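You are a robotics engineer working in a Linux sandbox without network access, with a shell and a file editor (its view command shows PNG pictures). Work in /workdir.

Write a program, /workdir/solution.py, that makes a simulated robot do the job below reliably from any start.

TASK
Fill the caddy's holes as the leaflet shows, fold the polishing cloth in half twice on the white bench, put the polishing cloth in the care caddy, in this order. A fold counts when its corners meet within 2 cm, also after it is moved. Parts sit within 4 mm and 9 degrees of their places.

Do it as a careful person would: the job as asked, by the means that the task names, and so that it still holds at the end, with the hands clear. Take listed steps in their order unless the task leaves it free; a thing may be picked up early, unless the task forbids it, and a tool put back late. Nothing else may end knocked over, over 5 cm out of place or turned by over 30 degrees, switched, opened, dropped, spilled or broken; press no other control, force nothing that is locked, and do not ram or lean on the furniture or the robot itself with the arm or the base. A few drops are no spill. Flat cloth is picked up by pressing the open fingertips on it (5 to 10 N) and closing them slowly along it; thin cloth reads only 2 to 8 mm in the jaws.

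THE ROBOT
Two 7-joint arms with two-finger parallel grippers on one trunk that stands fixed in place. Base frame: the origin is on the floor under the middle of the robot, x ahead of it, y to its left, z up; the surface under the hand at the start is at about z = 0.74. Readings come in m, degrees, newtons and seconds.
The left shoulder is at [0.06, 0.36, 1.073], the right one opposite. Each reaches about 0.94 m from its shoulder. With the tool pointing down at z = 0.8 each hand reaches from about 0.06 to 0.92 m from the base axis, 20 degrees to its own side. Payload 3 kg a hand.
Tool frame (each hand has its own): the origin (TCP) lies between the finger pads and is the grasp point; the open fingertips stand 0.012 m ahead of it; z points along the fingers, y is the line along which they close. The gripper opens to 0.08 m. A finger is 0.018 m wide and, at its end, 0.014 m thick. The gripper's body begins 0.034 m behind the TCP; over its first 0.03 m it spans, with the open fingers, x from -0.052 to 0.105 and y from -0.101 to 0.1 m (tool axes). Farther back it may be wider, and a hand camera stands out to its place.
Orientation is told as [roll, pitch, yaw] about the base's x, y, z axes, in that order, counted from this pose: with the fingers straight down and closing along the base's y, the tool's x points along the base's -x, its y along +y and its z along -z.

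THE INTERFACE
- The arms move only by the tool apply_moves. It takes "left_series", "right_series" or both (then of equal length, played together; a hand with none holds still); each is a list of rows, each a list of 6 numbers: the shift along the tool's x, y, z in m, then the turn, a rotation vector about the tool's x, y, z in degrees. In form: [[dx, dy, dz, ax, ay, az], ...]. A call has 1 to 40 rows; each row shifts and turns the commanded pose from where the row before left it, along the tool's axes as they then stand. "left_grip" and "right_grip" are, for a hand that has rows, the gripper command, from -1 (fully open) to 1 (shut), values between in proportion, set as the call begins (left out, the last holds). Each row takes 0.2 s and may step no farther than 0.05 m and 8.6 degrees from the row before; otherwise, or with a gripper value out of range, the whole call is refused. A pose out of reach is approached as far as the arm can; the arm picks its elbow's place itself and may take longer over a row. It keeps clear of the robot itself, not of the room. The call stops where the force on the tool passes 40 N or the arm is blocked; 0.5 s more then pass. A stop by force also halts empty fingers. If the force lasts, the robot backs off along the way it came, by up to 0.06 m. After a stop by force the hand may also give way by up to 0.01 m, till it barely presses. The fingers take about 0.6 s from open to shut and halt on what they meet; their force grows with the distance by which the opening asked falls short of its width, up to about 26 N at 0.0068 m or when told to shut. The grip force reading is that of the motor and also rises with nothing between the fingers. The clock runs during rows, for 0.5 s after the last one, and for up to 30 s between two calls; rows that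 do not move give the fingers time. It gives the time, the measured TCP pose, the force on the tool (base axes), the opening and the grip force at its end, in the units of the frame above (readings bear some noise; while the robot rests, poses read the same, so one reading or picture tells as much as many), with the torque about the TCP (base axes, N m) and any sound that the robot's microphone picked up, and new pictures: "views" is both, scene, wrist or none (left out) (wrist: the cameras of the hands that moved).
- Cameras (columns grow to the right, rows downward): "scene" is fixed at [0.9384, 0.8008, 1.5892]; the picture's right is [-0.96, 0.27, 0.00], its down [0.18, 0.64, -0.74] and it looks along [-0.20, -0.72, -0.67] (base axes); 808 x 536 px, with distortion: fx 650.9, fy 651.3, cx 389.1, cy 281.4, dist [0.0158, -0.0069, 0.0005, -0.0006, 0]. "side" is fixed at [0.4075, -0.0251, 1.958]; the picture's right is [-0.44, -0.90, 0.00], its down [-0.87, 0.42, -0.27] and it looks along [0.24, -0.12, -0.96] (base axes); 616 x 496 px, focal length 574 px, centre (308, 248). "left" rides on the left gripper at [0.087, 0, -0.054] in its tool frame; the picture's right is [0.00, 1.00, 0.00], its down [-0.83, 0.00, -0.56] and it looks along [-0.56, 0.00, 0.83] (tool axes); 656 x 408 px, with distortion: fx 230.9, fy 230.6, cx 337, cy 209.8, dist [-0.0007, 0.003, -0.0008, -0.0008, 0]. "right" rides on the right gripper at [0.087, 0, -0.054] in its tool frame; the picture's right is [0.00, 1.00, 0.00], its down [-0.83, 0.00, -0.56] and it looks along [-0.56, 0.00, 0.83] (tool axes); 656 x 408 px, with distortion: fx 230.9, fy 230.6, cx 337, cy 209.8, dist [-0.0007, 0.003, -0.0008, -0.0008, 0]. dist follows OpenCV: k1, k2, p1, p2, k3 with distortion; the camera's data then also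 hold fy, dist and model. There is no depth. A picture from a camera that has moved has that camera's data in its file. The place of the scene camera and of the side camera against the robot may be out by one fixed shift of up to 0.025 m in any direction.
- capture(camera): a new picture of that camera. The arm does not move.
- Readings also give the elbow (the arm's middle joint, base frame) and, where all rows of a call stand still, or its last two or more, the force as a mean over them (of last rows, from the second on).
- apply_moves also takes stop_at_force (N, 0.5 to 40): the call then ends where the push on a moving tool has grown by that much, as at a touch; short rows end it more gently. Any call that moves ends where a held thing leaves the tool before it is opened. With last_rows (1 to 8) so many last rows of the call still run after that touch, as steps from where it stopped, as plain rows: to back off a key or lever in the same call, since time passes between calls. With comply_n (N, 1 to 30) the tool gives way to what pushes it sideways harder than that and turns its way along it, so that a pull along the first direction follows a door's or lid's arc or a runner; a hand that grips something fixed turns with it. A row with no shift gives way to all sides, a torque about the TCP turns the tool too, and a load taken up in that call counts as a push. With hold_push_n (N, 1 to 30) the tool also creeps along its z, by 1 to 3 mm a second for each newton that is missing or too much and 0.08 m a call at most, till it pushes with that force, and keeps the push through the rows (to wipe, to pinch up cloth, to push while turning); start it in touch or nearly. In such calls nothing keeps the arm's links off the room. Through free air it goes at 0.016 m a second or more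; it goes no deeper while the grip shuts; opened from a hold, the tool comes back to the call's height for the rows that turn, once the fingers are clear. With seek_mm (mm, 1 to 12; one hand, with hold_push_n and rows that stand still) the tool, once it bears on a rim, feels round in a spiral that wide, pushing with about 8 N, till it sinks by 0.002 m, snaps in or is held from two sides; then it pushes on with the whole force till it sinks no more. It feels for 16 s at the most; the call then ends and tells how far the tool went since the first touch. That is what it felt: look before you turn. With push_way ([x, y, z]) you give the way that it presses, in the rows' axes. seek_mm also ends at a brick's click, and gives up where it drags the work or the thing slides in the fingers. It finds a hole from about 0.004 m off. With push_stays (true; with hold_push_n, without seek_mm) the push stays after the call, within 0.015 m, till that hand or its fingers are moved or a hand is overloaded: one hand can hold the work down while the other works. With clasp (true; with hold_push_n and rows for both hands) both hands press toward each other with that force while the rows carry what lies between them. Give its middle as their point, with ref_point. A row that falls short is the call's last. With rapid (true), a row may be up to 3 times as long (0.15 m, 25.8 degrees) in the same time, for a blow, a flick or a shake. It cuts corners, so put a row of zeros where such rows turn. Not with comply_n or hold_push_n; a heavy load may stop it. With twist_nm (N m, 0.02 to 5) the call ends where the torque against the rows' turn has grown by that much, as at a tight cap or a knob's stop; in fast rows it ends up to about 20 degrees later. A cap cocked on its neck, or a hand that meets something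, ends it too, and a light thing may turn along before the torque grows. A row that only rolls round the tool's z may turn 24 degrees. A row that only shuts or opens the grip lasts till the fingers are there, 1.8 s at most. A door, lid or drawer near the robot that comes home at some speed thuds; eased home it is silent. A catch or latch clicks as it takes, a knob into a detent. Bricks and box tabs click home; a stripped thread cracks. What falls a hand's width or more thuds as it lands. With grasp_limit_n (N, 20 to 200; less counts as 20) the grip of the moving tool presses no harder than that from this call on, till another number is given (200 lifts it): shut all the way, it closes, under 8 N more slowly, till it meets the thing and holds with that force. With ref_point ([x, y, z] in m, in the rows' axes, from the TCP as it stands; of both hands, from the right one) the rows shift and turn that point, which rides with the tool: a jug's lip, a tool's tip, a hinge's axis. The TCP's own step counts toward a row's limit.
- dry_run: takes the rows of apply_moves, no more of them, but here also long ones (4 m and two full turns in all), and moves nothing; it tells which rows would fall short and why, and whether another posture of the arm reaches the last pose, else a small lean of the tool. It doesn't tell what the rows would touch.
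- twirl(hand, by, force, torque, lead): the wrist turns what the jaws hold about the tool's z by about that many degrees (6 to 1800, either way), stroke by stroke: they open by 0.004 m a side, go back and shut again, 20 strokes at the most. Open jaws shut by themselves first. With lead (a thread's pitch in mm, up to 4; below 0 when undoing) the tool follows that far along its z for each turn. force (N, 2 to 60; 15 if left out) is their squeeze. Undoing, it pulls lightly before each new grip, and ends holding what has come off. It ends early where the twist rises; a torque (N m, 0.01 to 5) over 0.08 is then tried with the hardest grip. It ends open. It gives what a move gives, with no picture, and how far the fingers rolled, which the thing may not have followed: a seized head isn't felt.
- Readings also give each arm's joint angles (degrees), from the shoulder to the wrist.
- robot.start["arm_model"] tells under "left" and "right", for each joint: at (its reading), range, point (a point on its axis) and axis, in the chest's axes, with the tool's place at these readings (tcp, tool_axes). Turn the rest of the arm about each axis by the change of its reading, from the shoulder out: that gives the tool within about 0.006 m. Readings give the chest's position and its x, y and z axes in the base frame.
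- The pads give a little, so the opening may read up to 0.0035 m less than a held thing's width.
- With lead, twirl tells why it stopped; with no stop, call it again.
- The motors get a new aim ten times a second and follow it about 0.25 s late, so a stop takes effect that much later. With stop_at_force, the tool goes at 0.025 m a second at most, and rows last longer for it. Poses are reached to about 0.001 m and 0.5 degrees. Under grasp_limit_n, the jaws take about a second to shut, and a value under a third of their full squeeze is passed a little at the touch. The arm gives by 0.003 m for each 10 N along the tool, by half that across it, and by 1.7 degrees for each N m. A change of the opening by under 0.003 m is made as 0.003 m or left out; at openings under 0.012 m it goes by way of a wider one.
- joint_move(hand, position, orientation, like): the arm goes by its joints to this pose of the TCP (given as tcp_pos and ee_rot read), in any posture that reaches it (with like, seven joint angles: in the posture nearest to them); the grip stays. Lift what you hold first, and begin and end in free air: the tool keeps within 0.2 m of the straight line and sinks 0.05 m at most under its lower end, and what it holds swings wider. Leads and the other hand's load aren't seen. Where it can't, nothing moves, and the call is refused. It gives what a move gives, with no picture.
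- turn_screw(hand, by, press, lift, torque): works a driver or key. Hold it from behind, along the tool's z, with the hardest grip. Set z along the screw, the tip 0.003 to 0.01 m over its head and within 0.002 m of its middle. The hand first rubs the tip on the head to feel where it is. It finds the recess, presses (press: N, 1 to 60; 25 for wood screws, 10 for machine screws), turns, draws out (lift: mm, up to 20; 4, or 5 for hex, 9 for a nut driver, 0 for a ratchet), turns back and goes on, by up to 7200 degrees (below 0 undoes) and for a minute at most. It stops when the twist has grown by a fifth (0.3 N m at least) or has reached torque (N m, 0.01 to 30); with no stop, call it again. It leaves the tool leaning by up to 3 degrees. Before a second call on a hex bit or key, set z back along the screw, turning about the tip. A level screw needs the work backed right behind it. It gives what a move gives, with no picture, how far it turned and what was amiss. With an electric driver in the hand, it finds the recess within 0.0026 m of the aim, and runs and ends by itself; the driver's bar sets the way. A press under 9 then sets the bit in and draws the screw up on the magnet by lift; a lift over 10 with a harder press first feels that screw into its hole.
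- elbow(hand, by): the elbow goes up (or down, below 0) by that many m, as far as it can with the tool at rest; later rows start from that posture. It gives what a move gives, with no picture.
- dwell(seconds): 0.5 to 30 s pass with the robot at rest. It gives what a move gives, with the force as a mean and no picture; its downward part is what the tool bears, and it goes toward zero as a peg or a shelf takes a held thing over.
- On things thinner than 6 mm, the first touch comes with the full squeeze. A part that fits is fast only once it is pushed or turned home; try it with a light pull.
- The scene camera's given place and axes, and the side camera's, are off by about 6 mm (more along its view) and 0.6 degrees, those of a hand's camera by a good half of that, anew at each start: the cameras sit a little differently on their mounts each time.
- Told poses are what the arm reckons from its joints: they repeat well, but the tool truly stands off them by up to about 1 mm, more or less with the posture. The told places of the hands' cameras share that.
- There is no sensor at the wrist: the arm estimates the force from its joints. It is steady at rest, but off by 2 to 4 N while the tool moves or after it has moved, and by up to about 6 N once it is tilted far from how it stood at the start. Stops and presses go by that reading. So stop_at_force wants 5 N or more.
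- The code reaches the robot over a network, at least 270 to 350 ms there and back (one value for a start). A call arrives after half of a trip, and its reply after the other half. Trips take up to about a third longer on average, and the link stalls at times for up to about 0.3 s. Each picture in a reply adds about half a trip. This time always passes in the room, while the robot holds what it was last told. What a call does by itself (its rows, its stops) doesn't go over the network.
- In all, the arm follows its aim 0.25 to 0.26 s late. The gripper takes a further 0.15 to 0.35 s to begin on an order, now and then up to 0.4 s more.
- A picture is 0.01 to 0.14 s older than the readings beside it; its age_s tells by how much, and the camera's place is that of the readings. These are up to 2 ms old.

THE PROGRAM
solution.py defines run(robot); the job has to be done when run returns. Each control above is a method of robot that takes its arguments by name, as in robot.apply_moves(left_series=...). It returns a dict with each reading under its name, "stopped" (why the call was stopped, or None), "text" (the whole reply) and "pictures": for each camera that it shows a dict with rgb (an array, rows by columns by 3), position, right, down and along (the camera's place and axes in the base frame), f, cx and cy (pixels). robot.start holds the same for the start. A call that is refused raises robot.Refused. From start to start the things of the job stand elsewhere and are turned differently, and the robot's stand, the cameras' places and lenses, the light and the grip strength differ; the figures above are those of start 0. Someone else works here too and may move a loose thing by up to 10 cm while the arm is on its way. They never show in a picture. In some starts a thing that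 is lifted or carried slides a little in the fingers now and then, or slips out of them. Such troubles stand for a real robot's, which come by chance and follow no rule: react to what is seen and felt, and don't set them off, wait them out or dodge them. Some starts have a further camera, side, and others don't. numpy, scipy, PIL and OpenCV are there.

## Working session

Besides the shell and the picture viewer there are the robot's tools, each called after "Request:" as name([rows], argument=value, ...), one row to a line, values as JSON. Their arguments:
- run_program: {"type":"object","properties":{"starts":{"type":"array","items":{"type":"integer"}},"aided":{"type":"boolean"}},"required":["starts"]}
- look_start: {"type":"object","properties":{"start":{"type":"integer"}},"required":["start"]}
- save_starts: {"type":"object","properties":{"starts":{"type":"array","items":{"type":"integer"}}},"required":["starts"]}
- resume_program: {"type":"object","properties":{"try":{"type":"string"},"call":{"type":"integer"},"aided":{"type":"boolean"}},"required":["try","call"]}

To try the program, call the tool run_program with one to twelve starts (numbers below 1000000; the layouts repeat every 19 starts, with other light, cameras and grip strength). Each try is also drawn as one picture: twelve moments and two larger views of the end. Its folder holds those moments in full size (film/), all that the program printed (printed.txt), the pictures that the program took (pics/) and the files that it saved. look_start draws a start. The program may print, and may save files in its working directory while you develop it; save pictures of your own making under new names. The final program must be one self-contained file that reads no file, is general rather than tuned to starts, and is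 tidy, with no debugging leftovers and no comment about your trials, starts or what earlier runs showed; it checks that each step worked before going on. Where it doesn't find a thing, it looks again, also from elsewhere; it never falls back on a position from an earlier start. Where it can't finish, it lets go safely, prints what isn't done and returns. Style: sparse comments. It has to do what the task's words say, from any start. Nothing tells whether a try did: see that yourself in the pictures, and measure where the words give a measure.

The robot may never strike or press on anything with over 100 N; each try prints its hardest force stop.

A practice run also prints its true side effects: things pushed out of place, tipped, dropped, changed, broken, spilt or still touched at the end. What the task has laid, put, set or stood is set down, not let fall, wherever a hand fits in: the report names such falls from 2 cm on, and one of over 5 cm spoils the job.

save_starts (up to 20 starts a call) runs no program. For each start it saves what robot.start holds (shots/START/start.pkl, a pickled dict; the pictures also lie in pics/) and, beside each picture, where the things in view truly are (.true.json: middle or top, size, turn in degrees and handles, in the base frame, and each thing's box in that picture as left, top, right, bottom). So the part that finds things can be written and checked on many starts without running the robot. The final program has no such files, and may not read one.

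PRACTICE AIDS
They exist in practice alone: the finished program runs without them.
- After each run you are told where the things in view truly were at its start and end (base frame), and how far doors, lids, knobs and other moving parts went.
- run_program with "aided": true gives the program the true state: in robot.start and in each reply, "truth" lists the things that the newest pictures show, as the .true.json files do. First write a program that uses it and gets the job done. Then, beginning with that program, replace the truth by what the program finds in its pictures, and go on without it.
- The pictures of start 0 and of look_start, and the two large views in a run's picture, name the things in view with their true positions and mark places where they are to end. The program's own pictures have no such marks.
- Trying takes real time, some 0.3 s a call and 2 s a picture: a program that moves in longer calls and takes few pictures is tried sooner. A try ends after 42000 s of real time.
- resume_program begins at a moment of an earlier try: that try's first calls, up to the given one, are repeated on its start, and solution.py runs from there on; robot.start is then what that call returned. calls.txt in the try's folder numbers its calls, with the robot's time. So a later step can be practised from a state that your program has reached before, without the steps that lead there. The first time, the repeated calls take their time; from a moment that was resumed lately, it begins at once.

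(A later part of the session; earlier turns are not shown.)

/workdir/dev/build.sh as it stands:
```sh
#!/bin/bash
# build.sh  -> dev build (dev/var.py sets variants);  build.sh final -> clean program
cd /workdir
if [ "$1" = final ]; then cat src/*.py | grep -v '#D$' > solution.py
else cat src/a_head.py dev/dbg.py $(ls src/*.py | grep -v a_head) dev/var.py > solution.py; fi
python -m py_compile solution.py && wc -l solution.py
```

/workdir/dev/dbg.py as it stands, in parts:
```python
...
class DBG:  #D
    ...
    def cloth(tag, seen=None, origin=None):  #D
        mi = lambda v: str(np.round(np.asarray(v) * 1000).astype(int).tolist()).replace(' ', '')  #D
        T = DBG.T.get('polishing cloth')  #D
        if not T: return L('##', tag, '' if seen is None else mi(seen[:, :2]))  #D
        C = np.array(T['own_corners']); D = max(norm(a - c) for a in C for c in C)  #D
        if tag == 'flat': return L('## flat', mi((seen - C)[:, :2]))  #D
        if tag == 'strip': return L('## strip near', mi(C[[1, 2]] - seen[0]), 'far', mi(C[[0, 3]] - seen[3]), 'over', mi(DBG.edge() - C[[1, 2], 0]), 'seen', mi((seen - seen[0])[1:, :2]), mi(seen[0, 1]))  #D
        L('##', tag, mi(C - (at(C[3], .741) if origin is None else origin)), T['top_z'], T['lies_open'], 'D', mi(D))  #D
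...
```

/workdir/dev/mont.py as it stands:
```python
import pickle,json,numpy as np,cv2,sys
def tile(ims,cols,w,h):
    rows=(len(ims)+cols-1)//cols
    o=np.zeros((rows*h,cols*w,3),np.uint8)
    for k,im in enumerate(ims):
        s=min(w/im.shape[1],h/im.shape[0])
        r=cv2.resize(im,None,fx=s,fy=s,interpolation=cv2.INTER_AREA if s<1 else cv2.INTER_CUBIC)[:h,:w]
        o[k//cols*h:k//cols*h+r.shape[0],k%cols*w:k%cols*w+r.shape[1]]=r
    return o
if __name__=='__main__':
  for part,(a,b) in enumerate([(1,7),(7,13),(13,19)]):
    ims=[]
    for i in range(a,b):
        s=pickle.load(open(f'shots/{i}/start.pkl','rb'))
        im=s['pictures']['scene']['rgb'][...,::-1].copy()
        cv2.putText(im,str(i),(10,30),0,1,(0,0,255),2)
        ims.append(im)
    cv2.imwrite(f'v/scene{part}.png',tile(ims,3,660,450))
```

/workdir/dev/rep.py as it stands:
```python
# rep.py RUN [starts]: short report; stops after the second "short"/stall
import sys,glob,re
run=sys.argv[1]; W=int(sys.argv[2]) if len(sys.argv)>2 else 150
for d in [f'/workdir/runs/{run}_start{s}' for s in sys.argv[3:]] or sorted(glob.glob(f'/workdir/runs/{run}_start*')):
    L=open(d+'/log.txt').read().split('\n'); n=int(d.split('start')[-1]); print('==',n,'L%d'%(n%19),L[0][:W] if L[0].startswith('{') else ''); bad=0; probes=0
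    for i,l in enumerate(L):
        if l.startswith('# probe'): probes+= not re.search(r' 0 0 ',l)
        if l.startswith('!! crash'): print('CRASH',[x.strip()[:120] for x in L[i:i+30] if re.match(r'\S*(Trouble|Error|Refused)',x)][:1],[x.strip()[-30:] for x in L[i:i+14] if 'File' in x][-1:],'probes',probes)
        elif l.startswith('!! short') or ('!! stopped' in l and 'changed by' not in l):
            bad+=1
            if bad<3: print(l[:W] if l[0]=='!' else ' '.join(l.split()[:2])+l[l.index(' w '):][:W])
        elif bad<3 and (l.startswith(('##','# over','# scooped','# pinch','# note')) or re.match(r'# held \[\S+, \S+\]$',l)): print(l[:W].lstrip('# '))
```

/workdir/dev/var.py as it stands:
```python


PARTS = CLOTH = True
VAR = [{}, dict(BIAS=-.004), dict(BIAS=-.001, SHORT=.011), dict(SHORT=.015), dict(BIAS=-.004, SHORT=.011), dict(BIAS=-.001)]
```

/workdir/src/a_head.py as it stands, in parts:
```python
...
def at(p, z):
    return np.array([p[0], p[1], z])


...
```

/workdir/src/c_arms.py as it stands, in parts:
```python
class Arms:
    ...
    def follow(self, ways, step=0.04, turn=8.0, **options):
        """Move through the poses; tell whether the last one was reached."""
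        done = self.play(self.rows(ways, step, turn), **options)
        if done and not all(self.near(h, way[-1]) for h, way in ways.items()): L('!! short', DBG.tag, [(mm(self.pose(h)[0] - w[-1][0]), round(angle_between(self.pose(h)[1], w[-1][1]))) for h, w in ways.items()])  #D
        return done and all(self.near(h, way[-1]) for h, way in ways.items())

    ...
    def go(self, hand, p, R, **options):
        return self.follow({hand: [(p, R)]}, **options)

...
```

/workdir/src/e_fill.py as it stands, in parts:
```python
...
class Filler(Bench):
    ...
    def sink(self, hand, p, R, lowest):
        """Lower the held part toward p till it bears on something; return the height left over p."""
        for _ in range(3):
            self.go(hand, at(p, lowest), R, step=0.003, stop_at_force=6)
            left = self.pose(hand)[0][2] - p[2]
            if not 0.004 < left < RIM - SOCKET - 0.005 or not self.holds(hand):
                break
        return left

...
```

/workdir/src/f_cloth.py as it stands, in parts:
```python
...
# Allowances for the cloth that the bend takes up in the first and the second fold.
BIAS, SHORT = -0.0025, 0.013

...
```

View /workdir/v/s26.png

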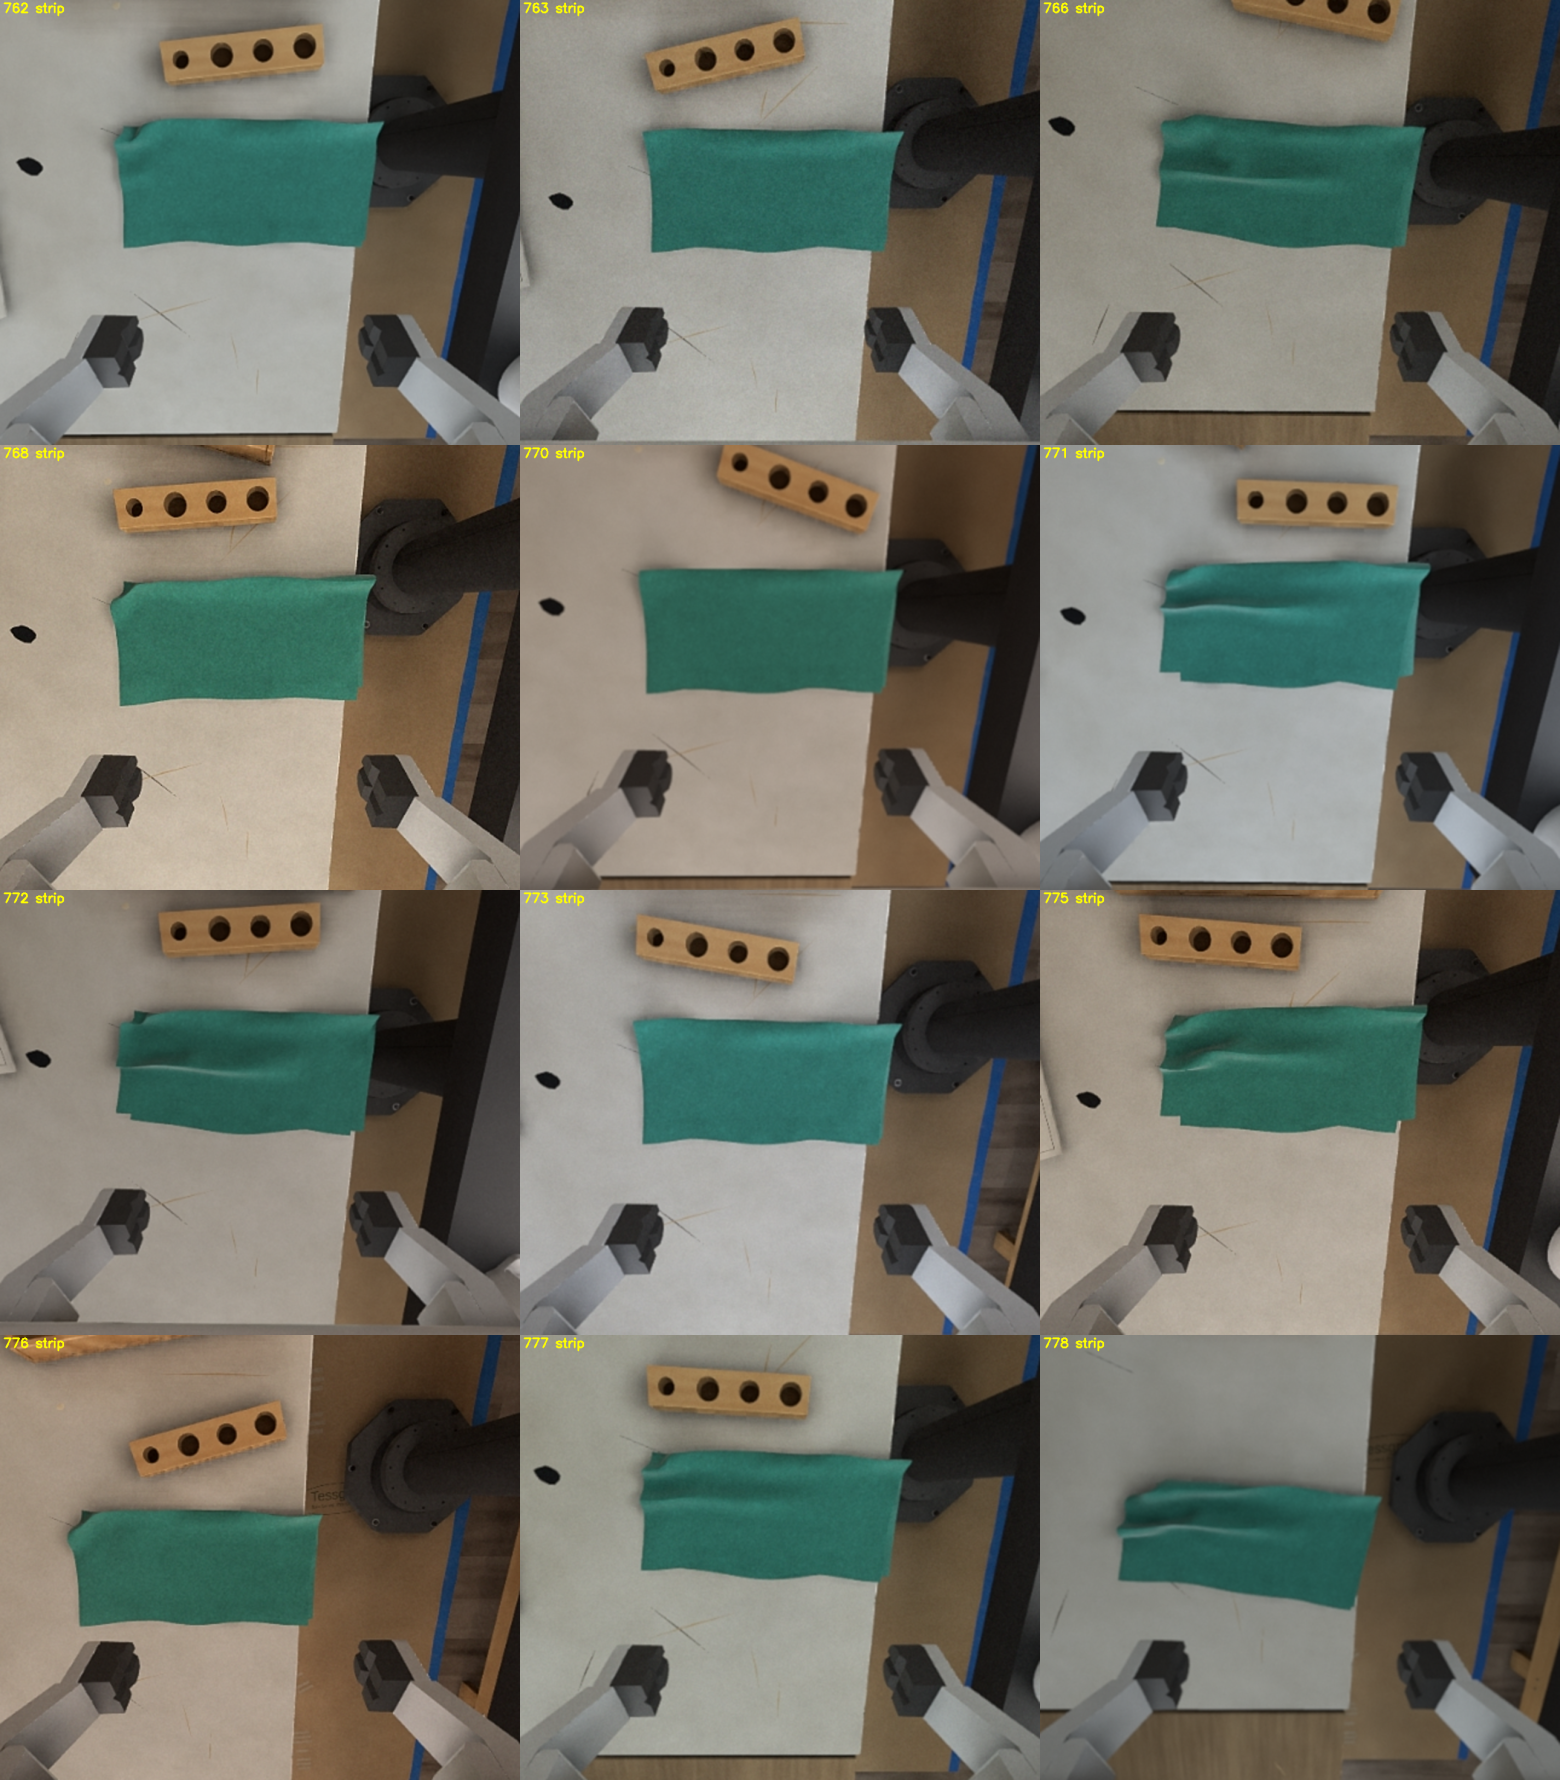

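```bash
cd /workdir; for r in 023 024 025; do python dev/rep.py $r 170 | awk '/^==/{print; n=0} /^(flat|held)/{print} /^strip/{if(n++==0)print}' | paste -sd' ' | sed 's/== /\n/g' | sed -E "s/'//g; s/ strip near/ N/; s/ seen.*//" | cut -c1-200; done; ls runs/025_start472/pics | head -3; python dev/tags.py v/s24.png 4 400 024 strip:right:0:130.20.560.388 400 401 402 404 405 407 409 411 412 414 415 416
```

```text
383 L3 {TWIST: 60, IRON: 0.015, LAND: 0.012, ASIDE: 0.03, OVERHANG4: 0.015} flat [[-3,0],[-4,-2],[-3,0],[-1,0]] held [2.0, 2.0] N [[2,2,-1],[-10,-16,-6]] far [[3,0,-1],[-12,-2,-1]] over [13,25]
384 L4 {} flat [[-1,-1],[-1,-1],[-1,-1],[0,-1]] held [2.0, 2.0] N [[0,3,-1],[-12,-17,-6]] far [[1,1,-1],[-13,-4,-1]] over [12,24]
387 L7 {TWIST: 30, SPAN: 0.11, LEAN: 13, IRON: 0, LAND: 0.012, ASIDE: 0.045, OVERHANG: 0.02} flat [[-1,1],[-2,-2],[4,1],[1,1]] held [2.2, 2.0] N [[1,2,-2],[-12,-18,-8]] far [[2,0,-1],[-13,-5,-1]] over
388 L8 {SPAN: 0.122, PULL: -0.025, LEAN: 8, LAND: 0.006, ASIDE: 0.015, OVERHANG4: 0.021, ROLL: 24} flat [[-2,0],[-1,0],[3,0],[0,0]] held [2.2, 1.9] N [[-5,0,-1],[-18,-23,-6]] far [[2,0,-1],[-15,-3,-1]
391 L11 {TWIST: 0, IRON: 0, ASIDE: 0.03, GAP: 0.011} flat [[-1,0],[-1,-1],[0,-1],[1,0]] held [2.3, 2.2] N [[0,3,-1],[-13,-18,-6]] far [[0,0,-1],[-14,-6,-1]] over [9,22]
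392 L12 {TWIST: 60, PULL: -0.025, IRON: 0.04, OVERHANG: 0.016, GAP: 0.006, OVERHANG4: 0.015, GAP4: 0.004} flat [[-2,1],[-1,0],[-1,0],[1,1]] held [2.0, 1.9] N [[1,2,-1],[-13,-18,-6]] far [[1,0,-1],[-15
393 L13 {TWIST: 30, SPAN: 0.11, LEAN: 13, IRON: 0, LAND: 0.012, ASIDE: 0.045, OVERHANG: 0.02} flat [[-1,-1],[-1,-1],[-1,0],[1,0]] held [1.9, 1.9] N [[0,3,-1],[-13,-16,-6]] far [[1,1,-1],[-15,-3,-1]] o
394 L14 {SPAN: 0.122, PULL: -0.025, LEAN: 8, LAND: 0.006, ASIDE: 0.015, OVERHANG4: 0.021, ROLL: 24} flat [[0,0],[5,1],[-1,1],[0,1]] held [2.2, 1.8] N [[5,3,-25],[9,-10,-43]] far [[20,-35,-1],[5,-35,-1
395 L15 {TWIST: 60, IRON: 0.015, LAND: 0.012, ASIDE: 0.03, OVERHANG4: 0.015} flat [[1,-2],[-2,-1],[-2,-1],[-1,-2]] held [2.0, 2.0] N [[0,4,-1],[-12,-14,-6]] far [[2,2,-1],[-13,-1,-1]] over [9,21]
396 L16 {} flat [[-2,0],[-2,-1],[-2,0],[-1,-1]] flat [[-2,0],[-2,0],[-2,-1],[-1,-2]] held [1.8, 1.8] 
397 L17 {TWIST: 0, IRON: 0, ASIDE: 0.03, GAP: 0.011} flat [[0,-1],[0,0],[-1,-1],[2,-1]] held [2.1, 2.0] N [[-1,3,-1],[-14,-17,-5]] far [[1,1,-1],[-13,-4,-1]] over [5,18]
398 L18 {TWIST: 60, PULL: -0.025, IRON: 0.04, OVERHANG: 0.016, GAP: 0.006, OVERHANG4: 0.015, GAP4: 0.004} flat [[0,-1],[1,0],[2,-5],[1,0]] held [2.2, 2.2]

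400 L1 {STRETCH: 0.003, ASIDE: 0.015, SHORT: 0.007} flat [[0,-1],[-2,-1],[2,-2],[1,-2]] held [1.9, 1.9] N [[2,1,-1],[-3,-9,-6]] far [[2,1,-1],[-9,-6,-1]] over [14,19]
401 L2 {BIAS: 0.0, STRETCH: -0.003, ASIDE: 0.0} flat [[-1,-1],[-1,0],[-1,1],[0,0]] held [1.9, 2.2] N [[2,0,0],[-2,-3,-6]] far [[2,1,-1],[-3,-11,-1]] over [13,17]
402 L3 {} flat [[-1,-1],[-3,-1],[-2,-1],[0,-1]] held [2.3, 2.3] N [[3,2,-1],[-2,-5,-6]] far [[2,1,-1],[-7,-8,-1]] over [14,19]
404 L5 {LL: 4, ASIDE: 0.0, LEAN: 3} flat [[-1,0],[3,0],[-1,1],[0,-1]] held [1.9, 1.9] N [[0,1,-2],[-7,-10,-8]] far [[2,0,-1],[-8,-10,-1]] over [16,23]
405 L6 {LL: -4, LEAN: 7, SPAN: 0.11} flat [[-1,-2],[-2,-2],[-2,-2],[0,-3]] held [2.0, 2.0] N [[2,1,-1],[-3,-6,-6]] far [[2,2,-1],[-8,-5,-1]] over [10,15]
407 L8 {BIAS: 0.0, STRETCH: -0.003, ASIDE: 0.0} flat [[-1,-1],[0,-1],[-1,1],[1,-1]] held [1.9, 1.9] N [[2,2,0],[-2,-3,-6]] far [[1,2,-1],[-5,-10,-1]] over [13,17]
409 L10 {LR: -4, ASIDE: 0.015} flat [[-1,0],[-2,-1],[0,0],[1,1]] held [2.2, 1.7] N [[3,0,-1],[-3,-8,-7]] far [[2,0,-1],[-8,-9,-1]] over [15,21]
411 L12 {LL: -4, LEAN: 7, SPAN: 0.11} flat [[-1,-1],[-1,0],[-1,-1],[1,-1]] held [1.9, 2.0] N [[2,0,0],[-2,-7,-6]] far [[0,0,-1],[-10,-9,-1]] over [11,15]
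412 L13 {STRETCH: 0.003, ASIDE: 0.015, SHORT: 0.007} flat [[-1,0],[-1,-1],[-1,0],[1,0]] held [2.1, 2.0] N [[1,1,-1],[-4,-8,-6]] far [[0,1,-1],[-11,-6,-1]] over [11,16]
414 L15 {} flat [[0,-2],[-1,-2],[0,-1],[2,-1]] held [1.9, 2.2] N [[4,2,0],[-1,-5,-2]] far [[1,2,-1],[-9,-8,-1]] over [8,13]
415 L16 {LR: -4, ASIDE: 0.015} 
416 L17 {LL: 4, ASIDE: 0.0, LEAN: 3}

472 L16 {g: (0.36, 0.22, 28, 5, low)} 
491 L16 {g: (0.36, 0.184, 28, 5, low)} 
510 L16 {g: (0.36, 0.2, 28, 5, low)} 
529 L16 {g: (0.36, 0.22, 20, 0, low)} 
548 L16 {g: (0.36, 0.184, 20, 0, low)} 
567 L16 {g: (0.36, 0.2, 20, 0, low)} 
586 L16 {g: (0.36, 0.22, 20, 0, fast)} 
605 L16 {g: (0.36, 0.184, 20, 0, fast)} 
624 L16 {g: (0.36, 0.2, 20, 0, fast)} 
643 L16 {g: (0.36, 0.22, 28, 5, elbow)} 
662 L16 {g: (0.36, 0.184, 28, 5, elbow)} 
681 L16 {g: (0.36, 0.2, 28, 5, elbow)}
000_left.json
000_left.png
000_right.json
```

View /workdir/v/s24.png

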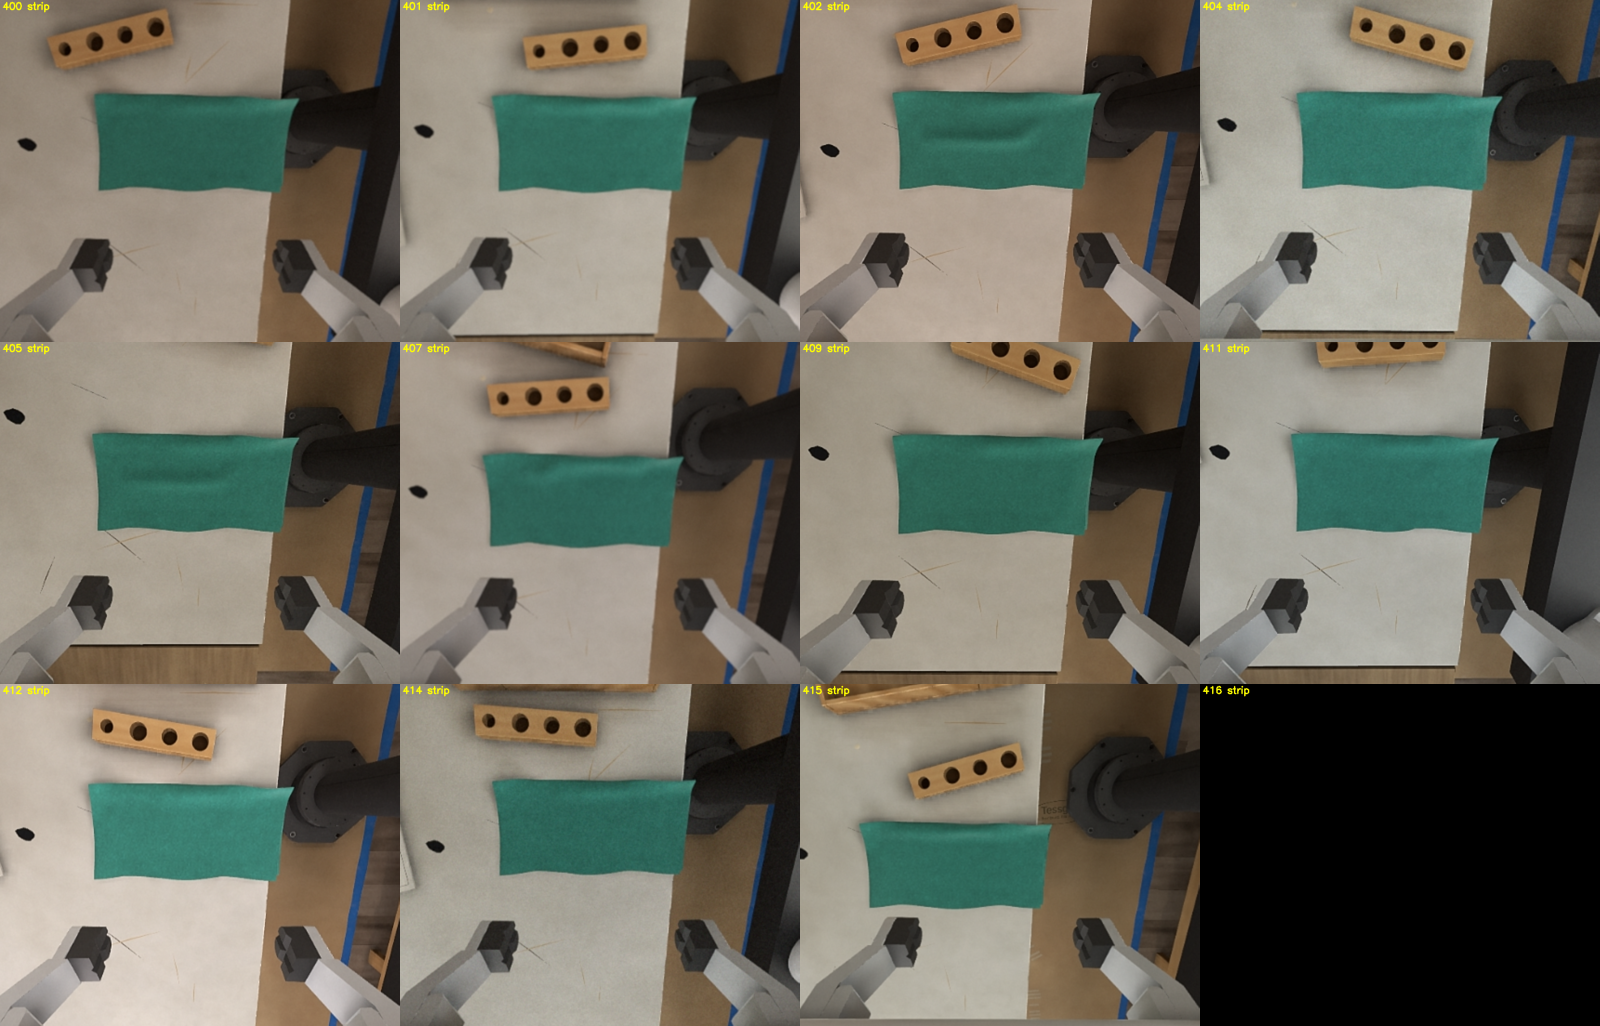

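```bash
cd /workdir; cat > dev/pin.py <<'EOF'
import sys,glob,re,numpy as np
for run in sys.argv[1:]:
  for d in sorted(glob.glob(f'/workdir/runs/{run}_start*')):
    L=open(d+'/log.txt').read().split('\n'); o=[]
    for h in 'lr':
        P=[l for l in L if l.startswith('  pinch '+h)][-5:]
        if len(P)<5: continue
        g=[re.findall(r'\[([^\]]*)\]',l) for l in P]
        o+=[h,'z',[round((eval(x[0])[2]-.7535)*1000,1) for x in g],'Fz',[eval(x[2])[2] for x in g[1:]],'j6',eval(g[-1][3])[5]]
    print(d[-3:],re.findall(r"BIAS': (\S+?)[,}]",L[0]),*o)
EOF
python dev/pin.py 024 026; grep -A32 -m1 "^## flat" runs/026_start775/log.txt | cut -c1-170
```

```text
400 [] l z [1.6, 0.1, 0.1, 0.1, 0.1] Fz [5.6, 7.4, 7.4, 6.7] j6 62 r z [0.4, -0.1, -0.2, -0.1, -0.1] Fz [6.8, 8.9, 6.7, 7.3] j6 59
401 ['0.0'] l z [1.1, -0.1, -0.1, 0.0, -0.2] Fz [7.8, 7.3, 4.8, 6.9] j6 61 r z [1.2, 0.0, 0.0, 0.0, 0.1] Fz [8.0, 7.9, 8.0, 7.0] j6 58
402 [] l z [0.7, 0.2, 0.2, 0.2, -0.1] Fz [5.6, 6.2, 6.0, 7.5] j6 63 r z [1.1, -0.4, -0.3, -0.4, -0.4] Fz [5.6, 7.0, 7.5, 6.8] j6 63
404 [] l z [1.3, -0.1, -0.1, 0.0, 0.0] Fz [7.9, 8.1, 5.7, 6.6] j6 61 r z [0.9, -0.1, -0.1, 0.0, -0.2] Fz [7.7, 7.1, 5.8, 7.6] j6 64
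405 [] l z [1.3, 0.2, 0.2, 0.2, 0.2] Fz [8.3, 8.2, 7.6, 7.1] j6 60 r z [1.2, 0.0, 0.0, 0.0, 0.2] Fz [7.1, 7.2, 6.0, 7.4] j6 59
407 ['0.0'] l z [0.7, 0.1, 0.1, 0.1, 0.1] Fz [7.3, 6.9, 7.3, 7.0] j6 63 r z [1.0, 0.3, 0.3, 0.3, 0.3] Fz [7.8, 8.4, 6.5, 6.3] j6 68
409 [] l z [1.6, 0.2, 0.1, 0.0, 0.0] Fz [6.4, 8.9, 6.4, 6.7] j6 58 r z [1.1, 0.2, 0.2, 0.2, 0.1] Fz [5.8, 6.0, 7.9, 7.1] j6 56
411 [] l z [1.1, -0.4, -0.4, -0.4, -0.3] Fz [7.3, 6.9, 6.5, 5.9] j6 57 r z [1.4, 0.3, 0.3, 0.3, 0.3] Fz [8.9, 7.7, 5.1, 5.1] j6 52
412 [] l z [0.8, 0.4, 0.6, 0.6, 0.5] Fz [8.1, 5.5, 4.8, 6.9] j6 66 r z [1.4, 0.0, 0.0, 0.0, 0.0] Fz [6.7, 7.8, 7.6, 6.2] j6 65
414 [] l z [1.7, -0.1, -0.1, -0.1, -0.1] Fz [7.5, 6.1, 7.4, 7.4] j6 61 r z [1.3, -0.4, -0.6, -0.6, -0.6] Fz [5.1, 7.0, 7.9, 5.5] j6 62
415 [] l z [1.1, -0.2, -0.2, 0.0, 0.0] Fz [6.7, 7.9, 5.5, 7.1] j6 63 r z [2.3, -0.5, -0.9, -0.6, -0.5] Fz [5.6, 8.1, 7.2, 6.4] j6 69
416 []
762 [] l z [1.1, -0.3, -0.3, -0.3, -0.3] Fz [5.1, 7.5, 7.2, 7.2] j6 61 r z [1.1, 0.0, 0.2, -0.1, -0.1] Fz [8.8, 6.5, 6.3, 8.3] j6 57
763 ['-0.004'] l z [1.1, 0.4, 0.5, 0.5, 0.3] Fz [8.2, 6.2, 6.5, 5.7] j6 63 r z [1.1, 0.0, 0.1, 0.1, 0.1] Fz [8.5, 6.0, 8.3, 8.0] j6 63
766 ['-0.004'] l z [0.6, 0.2, 0.2, 0.2, 0.5] Fz [8.0, 5.3, 7.3, 7.2] j6 60 r z [1.5, 0.2, 0.0, 0.1, 0.1] Fz [8.0, 8.1, 6.4, 8.1] j6 59
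768 [] l z [1.3, 0.1, 0.2, 0.2, 0.2] Fz [6.1, 6.7, 7.7, 5.5] j6 63 r z [0.8, 0.3, 0.3, 0.0, 0.3] Fz [7.8, 7.9, 6.6, 7.9] j6 69
770 ['-0.001'] l z [1.1, 0.4, 0.6, 0.4, 0.3] Fz [6.3, 6.8, 6.0, 5.9] j6 58 r z [1.1, 0.1, 0.1, 0.0, 0.0] Fz [8.4, 7.0, 7.8, 7.0] j6 56
771 [] l z [1.6, 0.1, 0.1, 0.1, 0.5] Fz [7.5, 4.9, 6.8, 9.0] j6 59 r z [1.5, 0.1, 0.3, 0.3, 0.4] Fz [7.2, 6.8, 9.1, 7.3] j6 57
772 ['-0.004'] l z [0.7, 0.2, 0.3, 0.3, 0.6] Fz [7.3, 7.0, 6.7, 7.0] j6 56 r z [1.5, 0.4, 0.4, 0.5, 0.5] Fz [7.7, 7.2, 6.9, 7.2] j6 51
773 ['-0.001'] l z [1.1, 0.0, 0.0, 0.0, 0.0] Fz [8.1, 5.8, 7.6, 7.7] j6 65 r z [2.0, -0.2, 0.0, 0.0, -0.1] Fz [7.3, 6.9, 6.7, 6.7] j6 66
775 ['-0.004'] l z [1.2, -0.1, 0.0, 0.0, 0.3] Fz [9.3, 6.9, 7.1, 6.8] j6 61 r z [1.5, -0.4, -0.4, -0.4, -0.4] Fz [5.8, 7.4, 7.7, 7.2] j6 61
776 ['-0.001'] l z [0.8, 0.0, 0.1, 0.1, 0.1] Fz [8.2, 6.6, 8.1, 5.8] j6 63 r z [1.2, -0.4, -0.3, -0.5, -0.5] Fz [7.2, 6.0, 6.3, 6.8] j6 68
777 [] l z [1.3, -0.9, -0.8, -0.8, 0.6] Fz [9.8, 8.3, 7.9, 5.7] j6 61 r z [0.8, -0.4, -0.4, -0.4, -0.3] Fz [7.5, 7.8, 6.9, 6.9] j6 61
778 ['-0.004'] l z [1.4, 0.0, 0.0, -0.1, 0.0] Fz [8.3, 6.2, 6.5, 8.0] j6 64 r z [1.5, 0.4, 0.4, 0.4, 0.4] Fz [7.3, 6.2, 8.5, 7.2] j6 67
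## flat [[1,-1],[-1,-1],[0,-1],[1,-1]]
  ready r [0.4998, -0.1193, 0.9998] [0.2, -0.3, 90.0] F [-0.1, -0.1, 1.2] w 0.08 239.1 J [36, -3, -7, 133, 0, 50, -61]  
  ready r [0.5003, -0.1204, 1.0003] [0.0, 0.1, 90.0] F [1.1, 1.1, 0.1] w 0.08 243.7 J [-59, 50, 98, 129, -53, 71, -24]  
  ready l [0.4999, 0.2998, 1.0003] [0.1, 0.0, -89.9] F [-1.8, 0.4, 0.0] w 0.08 246.3 J [11, -12, -4, 144, -1, 48, -81]  
  ready l [0.4996, 0.3002, 1.0003] [0.1, -0.2, -90.1] F [-0.8, -1.5, -0.7] w 0.08 251.2 J [-88, 62, 106, 138, -60, 78, -39]  
  pinch r [0.5744, 0.1099, 0.9116] [-0.1, -0.1, 93.3] F [0.8, -0.1, 0.9] w 0.04 254.7 J [-5, 62, 68, 87, -59, 72, -22]  
  pinch l [0.5592, 0.3903, 0.9117] [0.0, 0.1, -86.8] F [-0.6, 0.2, 0.5] w 0.04 257.6 J [-86, 64, 88, 131, -71, 72, -45]  
  pinch l [0.5595, 0.3807, 0.8038] [-0.1, 0.1, -86.3] F [-0.6, 0.0, 0.4] w 0.04 259.4 J [-79, 68, 74, 130, -82, 64, -40]  
  pinch r [0.5752, 0.1201, 0.8037] [0.1, 0.0, 93.3] F [0.6, 1.6, 0.0] w 0.04 259.4 J [0, 70, 60, 84, -65, 65, -20]  
  pinch l [0.5599, 0.3813, 0.7547] [-0.2, 0.1, -86.7] F [-0.7, -1.0, -0.6] w 0.04 261.2 J [-75, 72, 68, 127, -88, 62, -39]  
  pinch r [0.5751, 0.1202, 0.755] [0.1, 0.0, 93.3] F [-1.4, -0.3, 0.9] w 0.04 261.2 J [2, 74, 57, 82, -66, 61, -20]  
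  pinch l [0.5603, 0.3811, 0.7534] [0.0, 0.1, -86.8] F [-3.4, -0.2, 9.3] w 0.04 262.6 J [-75, 72, 67, 127, -88, 61, -39]  
  pinch r [0.5753, 0.1202, 0.7531] [0.1, 0.0, 93.3] F [-0.2, -0.1, 5.8] w 0.04 262.6 J [2, 74, 57, 81, -66, 61, -20]  
  pinch l [0.5599, 0.3808, 0.7535] [0.2, 0.1, -86.9] F [0.6, -1.6, 6.9] w 0.026 265.0 J [-75, 71, 67, 127, -88, 61, -39]  
  pinch r [0.5753, 0.1202, 0.7531] [0.0, -0.1, 93.3] F [-0.5, 0.6, 7.4] w 0.0273 265.0 J [2, 74, 57, 82, -66, 61, -20]  
  pinch l [0.56, 0.3808, 0.7535] [0.2, 0.1, -87.0] F [-1.7, -0.9, 7.1] w 0.0146 266.5 J [-75, 71, 67, 127, -88, 61, -39]  
  pinch r [0.5753, 0.1205, 0.7531] [-0.1, -0.2, 93.3] F [0.3, 2.0, 7.7] w 0.0146 266.5 J [2, 74, 57, 82, -66, 61, -20]  
  pinch l [0.56, 0.3806, 0.7538] [-0.1, -0.1, -87.0] F [-1.5, -2.3, 6.8] w 0.0019 268.9 J [-75, 71, 67, 127, -88, 61, -39]  
  pinch r [0.5753, 0.1206, 0.7531] [-0.3, -0.1, 93.3] F [1.7, 1.1, 7.2] w 0.0019 268.9 J [2, 74, 56, 82, -66, 61, -20]  
# held [1.9, 1.9]
  hoist l [0.559, 0.381, 0.9098] [-0.1, -0.1, -86.5] F [0.3, -1.7, -0.6] w 0.0015 270.9 J [-85, 63, 88, 131, -70, 71, -44]  
  hoist r [0.5755, 0.1189, 0.9096] [0.2, 0.0, 93.3] F [0.5, 2.3, -0.5] w 0.0019 270.9 J [-3, 61, 66, 85, -57, 72, -23]  
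  hoist l [0.6272, 0.2285, 0.9136] [-0.3, 0.3, 180.0] F [-1.1, -0.9, -0.9] w 0.0015 275.0 J [-57, 71, 86, 114, -75, 79, -125]  
  hoist r [0.3667, 0.2283, 0.9135] [-0.1, -0.1, 0.1] F [2.5, -0.4, -0.4] w 0.0019 275.0 J [15, 48, 58, 98, -46, 62, 88]  
  lay l [0.627, 0.0617, 0.7622] [0.1, -0.2, -179.8] F [-3.6, 0.0, -0.1] w 0.0015 277.4 J [-30, 83, 72, 98, -85, 71, -113]  
  lay r [0.3644, 0.0619, 0.7622] [-0.1, 0.2, -0.3] F [4.3, 1.9, 2.4] w 0.0019 277.4 J [1, 46, 48, 126, -62, 37, 96]  
  loose l [0.6286, 0.0623, 0.762] [0.2, -0.3, 179.9] F [-1.3, -0.1, 0.3] w 0.0505 279.8 J [-29, 83, 72, 98, -85, 71, -114]  
  loose r [0.3642, 0.0629, 0.7619] [-0.1, 0.2, -0.4] F [-0.7, 0.5, 1.0] w 0.0496 279.8 J [1, 46, 48, 126, -62, 37, 96]  
  loose l [0.6282, 0.0623, 0.902] [0.2, -0.2, 180.0] F [-0.5, -0.2, 1.0] w 0.0505 282.3 J [-33, 74, 84, 101, -76, 81, -114]  
  loose r [0.3643, 0.0626, 0.9015] [-0.1, 0.2, -0.4] F [0.4, -0.8, -0.2] w 0.0496 282.3 J [-16, 32, 71, 130, -43, 47, 84]  
  apart l [0.5677, 0.3415, 0.9823] [0.0, -0.2, -90.1] F [0.4, 0.2, -0.2] w 0.0505 286.1 J [-82, 62, 97, 127, -64, 79, -46]  
  apart r [0.4641, 0.0032, 1.0016] [0.1, 0.1, 90.4] F [-1.2, -1.5, 0.2] w 0.0496 286.1 J [-38, 50, 92, 120, -53, 72, -13]  
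  strip l [0.568, 0.3416, 0.982] [0.0, -0.2, -90.3] F [0.2, 0.1, -0.1] w 0.0505 287.2 J [-82, 62, 97, 127, -64, 79, -46]  
```

```bash
cd /workdir; grep -n -B14 -A26 -m1 "passed its limit" runs/026_start762/log.txt | cut -c1-330; for d in runs/026_start*; do echo $d $(grep -c "^# probe" $d/log.txt) probes, $(grep -c "^# plan" $d/log.txt) plans, $(grep -c "^  search" $d/log.txt) search, $(grep -c "left the tool" $d/log.txt) slips, $(grep "^# place" $d/log.txt | cut -d' ' -f4-), $(grep "^# seated" $d/log.txt | tail -1 | cut -d' ' -f3); done
```

```text
12-# locate brush ([0.2, -0.7, 0.1], 0) 1.0 0.72
13-# locate red crayon ([0.4, -0.1, 0.0], 0) 1.0 0.63
14-# locate yellow crayon ([0.1, -0.4, 0.0], 0) 1.0 0.77
15-# plan polish bottle right 0 110.0 0.049 0.049 [ 0.668  -0.1594  0.748 ]
16-  hover polish bottle r [0.7419, -0.1196, 0.9106] [0.0, 0.0, 24.7] F [0.4, -0.7, 0.1] w 0.0392 51.7 J [17, 41, 4, 83, -3, 57, -4]  
17-# hover polish bottle ([0.3, 0.1, 0.5], 0) 1.0 0.63
18-  down polish bottle r [0.743, -0.1198, 0.8496] [0.0, 0.0, 24.3] F [-0.4, 0.7, -0.7] w 0.0392 55.3 J [17, 46, 3, 83, -3, 51, -3]  
19-  down polish bottle r [0.7433, -0.1198, 0.8505] [0.0, -0.1, 24.2] F [-0.5, 0.3, 0.5] w 0.0235 56.8 J [17, 46, 3, 83, -3, 51, -3]  
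20-  carry polish bottle r [0.7428, -0.1201, 0.8848] [0.0, 0.0, 24.2] F [-0.8, -0.5, -3.3] w 0.0235 58.3 J [17, 43, 4, 83, -3, 54, -3]  
21-  carry polish bottle r [0.7115, -0.1571, 0.9681] [0.2, -0.1, 3.3] F [0.2, 1.1, -4.2] w 0.0235 61.0 J [17, 29, 0, 93, 0, 58, 14]  
22-# held (0.0, np.float64(0.0), 0, 0.87, 0.87) polish bottle ([0.6, 0.1, 0.6], 0) 1.0 0
23-# hole polish bottle [0.9, -0.5]
24-  in r [0.6687, -0.1599, 0.9096] [0.0, 0.1, 3.2] F [0.2, -0.4, -1.1] w 0.0235 63.3 J [18, 27, 0, 106, 0, 47, 15]  
25-  in r [0.6692, -0.1599, 0.8892] [-0.1, 0.1, 3.2] F [0.0, 0.3, -1.3] w 0.0235 65.2 J [18, 29, 0, 106, 0, 45, 15]  
26:  in r [0.6675, -0.1596, 0.8586] [-0.1, 0.1, 3.2] F [-0.4, 0.5, -1.9] w 0.0235 68.5 J [18, 32, 0, 107, 0, 42, 15] !! stopped in row 12 (right hand): the force on the tool passed its limit at 40 N (the readings are from after the stop); the commanded pose is now the measured one 
27-# probe 0 0 0.6
28-  up polish bottle r [0.6676, -0.1597, 0.8588] [-0.1, 0.1, 3.2] F [-0.3, 0.5, -1.2] w 0.0385 70.0 J [18, 32, 0, 107, 0, 42, 15]  
29-  up polish bottle r [0.6673, -0.1598, 0.9103] [-0.1, 0.1, 3.2] F [0.4, 0.1, -2.5] w 0.0385 71.4 J [18, 26, 0, 106, 0, 47, 15]  
30-# seated 71 polish bottle ([1.4, 0.2, 0.5], 0) 1.0 0
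31-# plan oil bottle right 12 96.8 0.049 0.049 [ 0.6691 -0.2147  0.748 ]
32-  hover oil bottle r [0.7694, -0.2295, 0.8963] [0.1, -11.9, 15.4] F [0.7, 0.4, -0.5] w 0.0385 75.4 J [8, 36, 2, 96, 0, 36, -5]  
33-# hover oil bottle ([-0.3, 0.7, 0.0], 0) 1.0 0.53
34-  down oil bottle r [0.7701, -0.2291, 0.8365] [0.1, -11.9, 15.4] F [1.4, 0.7, -0.5] w 0.0385 78.9 J [8, 42, 2, 95, 0, 30, -5]  
35-  down oil bottle r [0.7701, -0.2292, 0.8367] [0.1, -11.9, 15.4] F [1.4, 0.8, -0.5] w 0.0233 80.4 J [8, 42, 2, 95, 0, 30, -5]  
36-  carry oil bottle r [0.7697, -0.2297, 0.8717] [0.1, -11.8, 15.4] F [1.5, 0.8, -2.4] w 0.0233 81.9 J [8, 39, 2, 96, 0, 34, -5]  
37-  carry oil bottle r [0.6719, -0.205, 0.9543] [-0.2, -11.9, 68.4] F [1.4, -0.1, -1.7] w 0.0233 86.0 J [-4, 20, 18, 114, 6, 41, -60]  
38-# held (0.0, np.float64(0.0), 0, 0.56, 0.56) oil bottle ([0.0, 0.9, 0.5], 1) 1.0 0
39-# hole oil bottle [0.5, 0.5]
40-  in r [0.6695, -0.2144, 0.8964] [-0.2, -11.9, 68.4] F [-0.1, -0.2, -0.4] w 0.0233 88.0 J [-4, 25, 17, 116, 5, 34, -62]  
41-  in r [0.669, -0.2134, 0.876] [0.2, -12.2, 68.3] F [-0.4, 0.7, -1.2] w 0.0233 89.9 J [-4, 27, 17, 116, 5, 32, -62]  
42-  in r [0.6695, -0.2128, 0.8449] [0.0, -12.0, 68.7] F [-0.2, 0.3, 0.2] w 0.0233 93.5 J [-4, 31, 16, 115, 4, 29, -62] !! stopped in row 12 (right hand): the force on the tool changed by as much as was asked; the commanded pose now lies on the row's line, as far along as the tool got 
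43-# probe 0 0 0.1
44-  up oil bottle r [0.6695, -0.2128, 0.8449] [0.0, -12.0, 68.7] F [-0.3, 0.5, 0.1] w 0.0394 94.7 J [-4, 31, 16, 115, 4, 29, -62]  
45-  up oil bottle r [0.6691, -0.2128, 0.9104] [0.0, -12.0, 68.7] F [1.0, -0.2, -1.7] w 0.0394 96.2 J [-5, 23, 18, 116, 6, 36, -62]  
46-# seated 96 oil bottle ([-1.0, -0.8, 0.0], 0) 1.0 0
47-# plan marker right 12 81.8 0.049 0.047 [ 0.6692 -0.2558  0.748 ]
48-  hover marker r [0.4817, -0.0665, 0.8944] [-0.2, -12.2, 69.7] F [1.1, 0.0, -1.2] w 0.0343 101.4 J [8, 9, 26, 142, 8, 20, -44]  
49-# hover marker ([0.6, -0.1, 0.0], 0) 1.0 0.52
50-  down marker r [0.4813, -0.0663, 0.8274] [0.1, -11.8, 69.7] F [-0.1, 0.7, 0.7] w 0.0343 105.2 J [12, 20, 21, 140, 2, 12, -40]  
51-  down marker r [0.4814, -0.0664, 0.8276] [0.1, -11.8, 70.2] F [-0.3, 0.6, 0.6] w 0.018 106.7 J [11, 20, 21, 140, 2, 12, -41]  
52-  carry marker r [0.4814, -0.067, 0.8628] [0.1, -11.7, 70.2] F [-0.5, 1.5, -2.6] w 0.018 108.2 J [9, 14, 25, 141, 5, 17, -42]  
runs/026_start762 6 probes, 6 plans, 0 search, 0 slips, caddy ([-0.6, -1.3], np.float64(-0.2)) 0.89 holder ([0.5, -0.5], np.float64(0.3)) 0.92, 211
runs/026_start763 6 probes, 6 plans, 0 search, 0 slips, caddy ([-0.3, 1.5], np.float64(0.0)) 0.79 holder ([0.6, -0.4], np.float64(-0.3)) 0.93, 218
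runs/026_start766 6 probes, 6 plans, 0 search, 0 slips, caddy ([-0.6, -0.5], np.float64(-0.3)) 0.88 holder ([-0.5, -0.5], np.float64(0.1)) 0.91, 219
runs/026_start768 6 probes, 6 plans, 0 search, 0 slips, caddy ([-0.5, 0.0], np.float64(-0.6)) 0.84 holder ([-1.0, -0.6], np.float64(-0.2)) 0.84, 242
runs/026_start770 6 probes, 6 plans, 0 search, 0 slips, caddy ([0.3, -0.7], np.float64(0.6)) 0.88 holder ([0.4, -0.3], np.float64(0.0)) 0.9, 218
runs/026_start771 6 probes, 6 plans, 0 search, 0 slips, caddy ([-0.5, -0.3], np.float64(-0.2)) 0.92 holder ([0.4, 0.8], np.float64(-0.6)) 0.9, 220
runs/026_start772 6 probes, 6 plans, 0 search, 0 slips, caddy ([0.6, -0.4], np.float64(0.1)) 0.78 holder ([0.7, -0.3], np.float64(-0.4)) 0.82, 212
runs/026_start773 6 probes, 6 plans, 0 search, 0 slips, caddy ([0.4, 0.4], np.float64(0.4)) 0.87 holder ([-0.5, 0.1], np.float64(0.5)) 0.94, 218
runs/026_start775 6 probes, 6 plans, 0 search, 0 slips, caddy ([-2.1, -0.5], np.float64(0.8)) 0.82 holder ([0.8, -0.2], np.float64(-0.2)) 0.83, 215
runs/026_start776 6 probes, 7 plans, 3 search, 0 slips, caddy ([-0.9, -0.3], np.float64(-0.2)) 0.9 holder ([-1.6, -0.9], np.float64(-0.6)) 0.83, 241
runs/026_start777 6 probes, 6 plans, 0 search, 0 slips, caddy ([-0.2, 0.9], np.float64(0.1)) 0.83 holder ([0.7, 0.1], np.float64(-0.3)) 0.96, 212
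runs/026_start778 6 probes, 6 plans, 0 search, 0 slips, caddy ([0.4, -0.2], np.float64(0.4)) 0.9 holder ([-0.3, -0.8], np.float64(-0.0)) 0.95, 226
```

```bash
cd /workdir; cat > dev/ed.py <<'EOF'
def sub(f, a, b):
    f='/workdir/'+f; s=open(f).read(); assert s.count(a)==1,(f,a,s.count(a)); open(f,'w').write(s.replace(a,b))
EOF
PYTHONPATH=dev python - <<'EOF'
from ed import sub
sub('src/e_fill.py','''            self.go(hand, at(p, lowest), R, step=0.003, stop_at_force=6)
''','''            self.follow({hand: [(at(p, lowest + z), R) for z in np.linspace(0.006, 0, 7)]}, step=0.003, stop_at_force=6)
''')
sub('src/f_cloth.py','BIAS, SHORT = -0.0025, 0.013','BIAS, SHORT = 0.002, 0.012')
open('/workdir/dev/var.py','w').write('''

PARTS = CLOTH = True
VAR = [{}, dict(BIAS=.0035), dict(BIAS=.005), {}, dict(BIAS=.0035), dict(BIAS=.0065)]
''')
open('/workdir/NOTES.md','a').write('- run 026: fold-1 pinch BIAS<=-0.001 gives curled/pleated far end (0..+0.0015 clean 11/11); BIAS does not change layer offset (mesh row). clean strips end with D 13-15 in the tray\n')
EOF
dev/build.sh; rm -rf runs/025_start*/pics runs/023_start*/pics
```

```text
1422 solution.py
```

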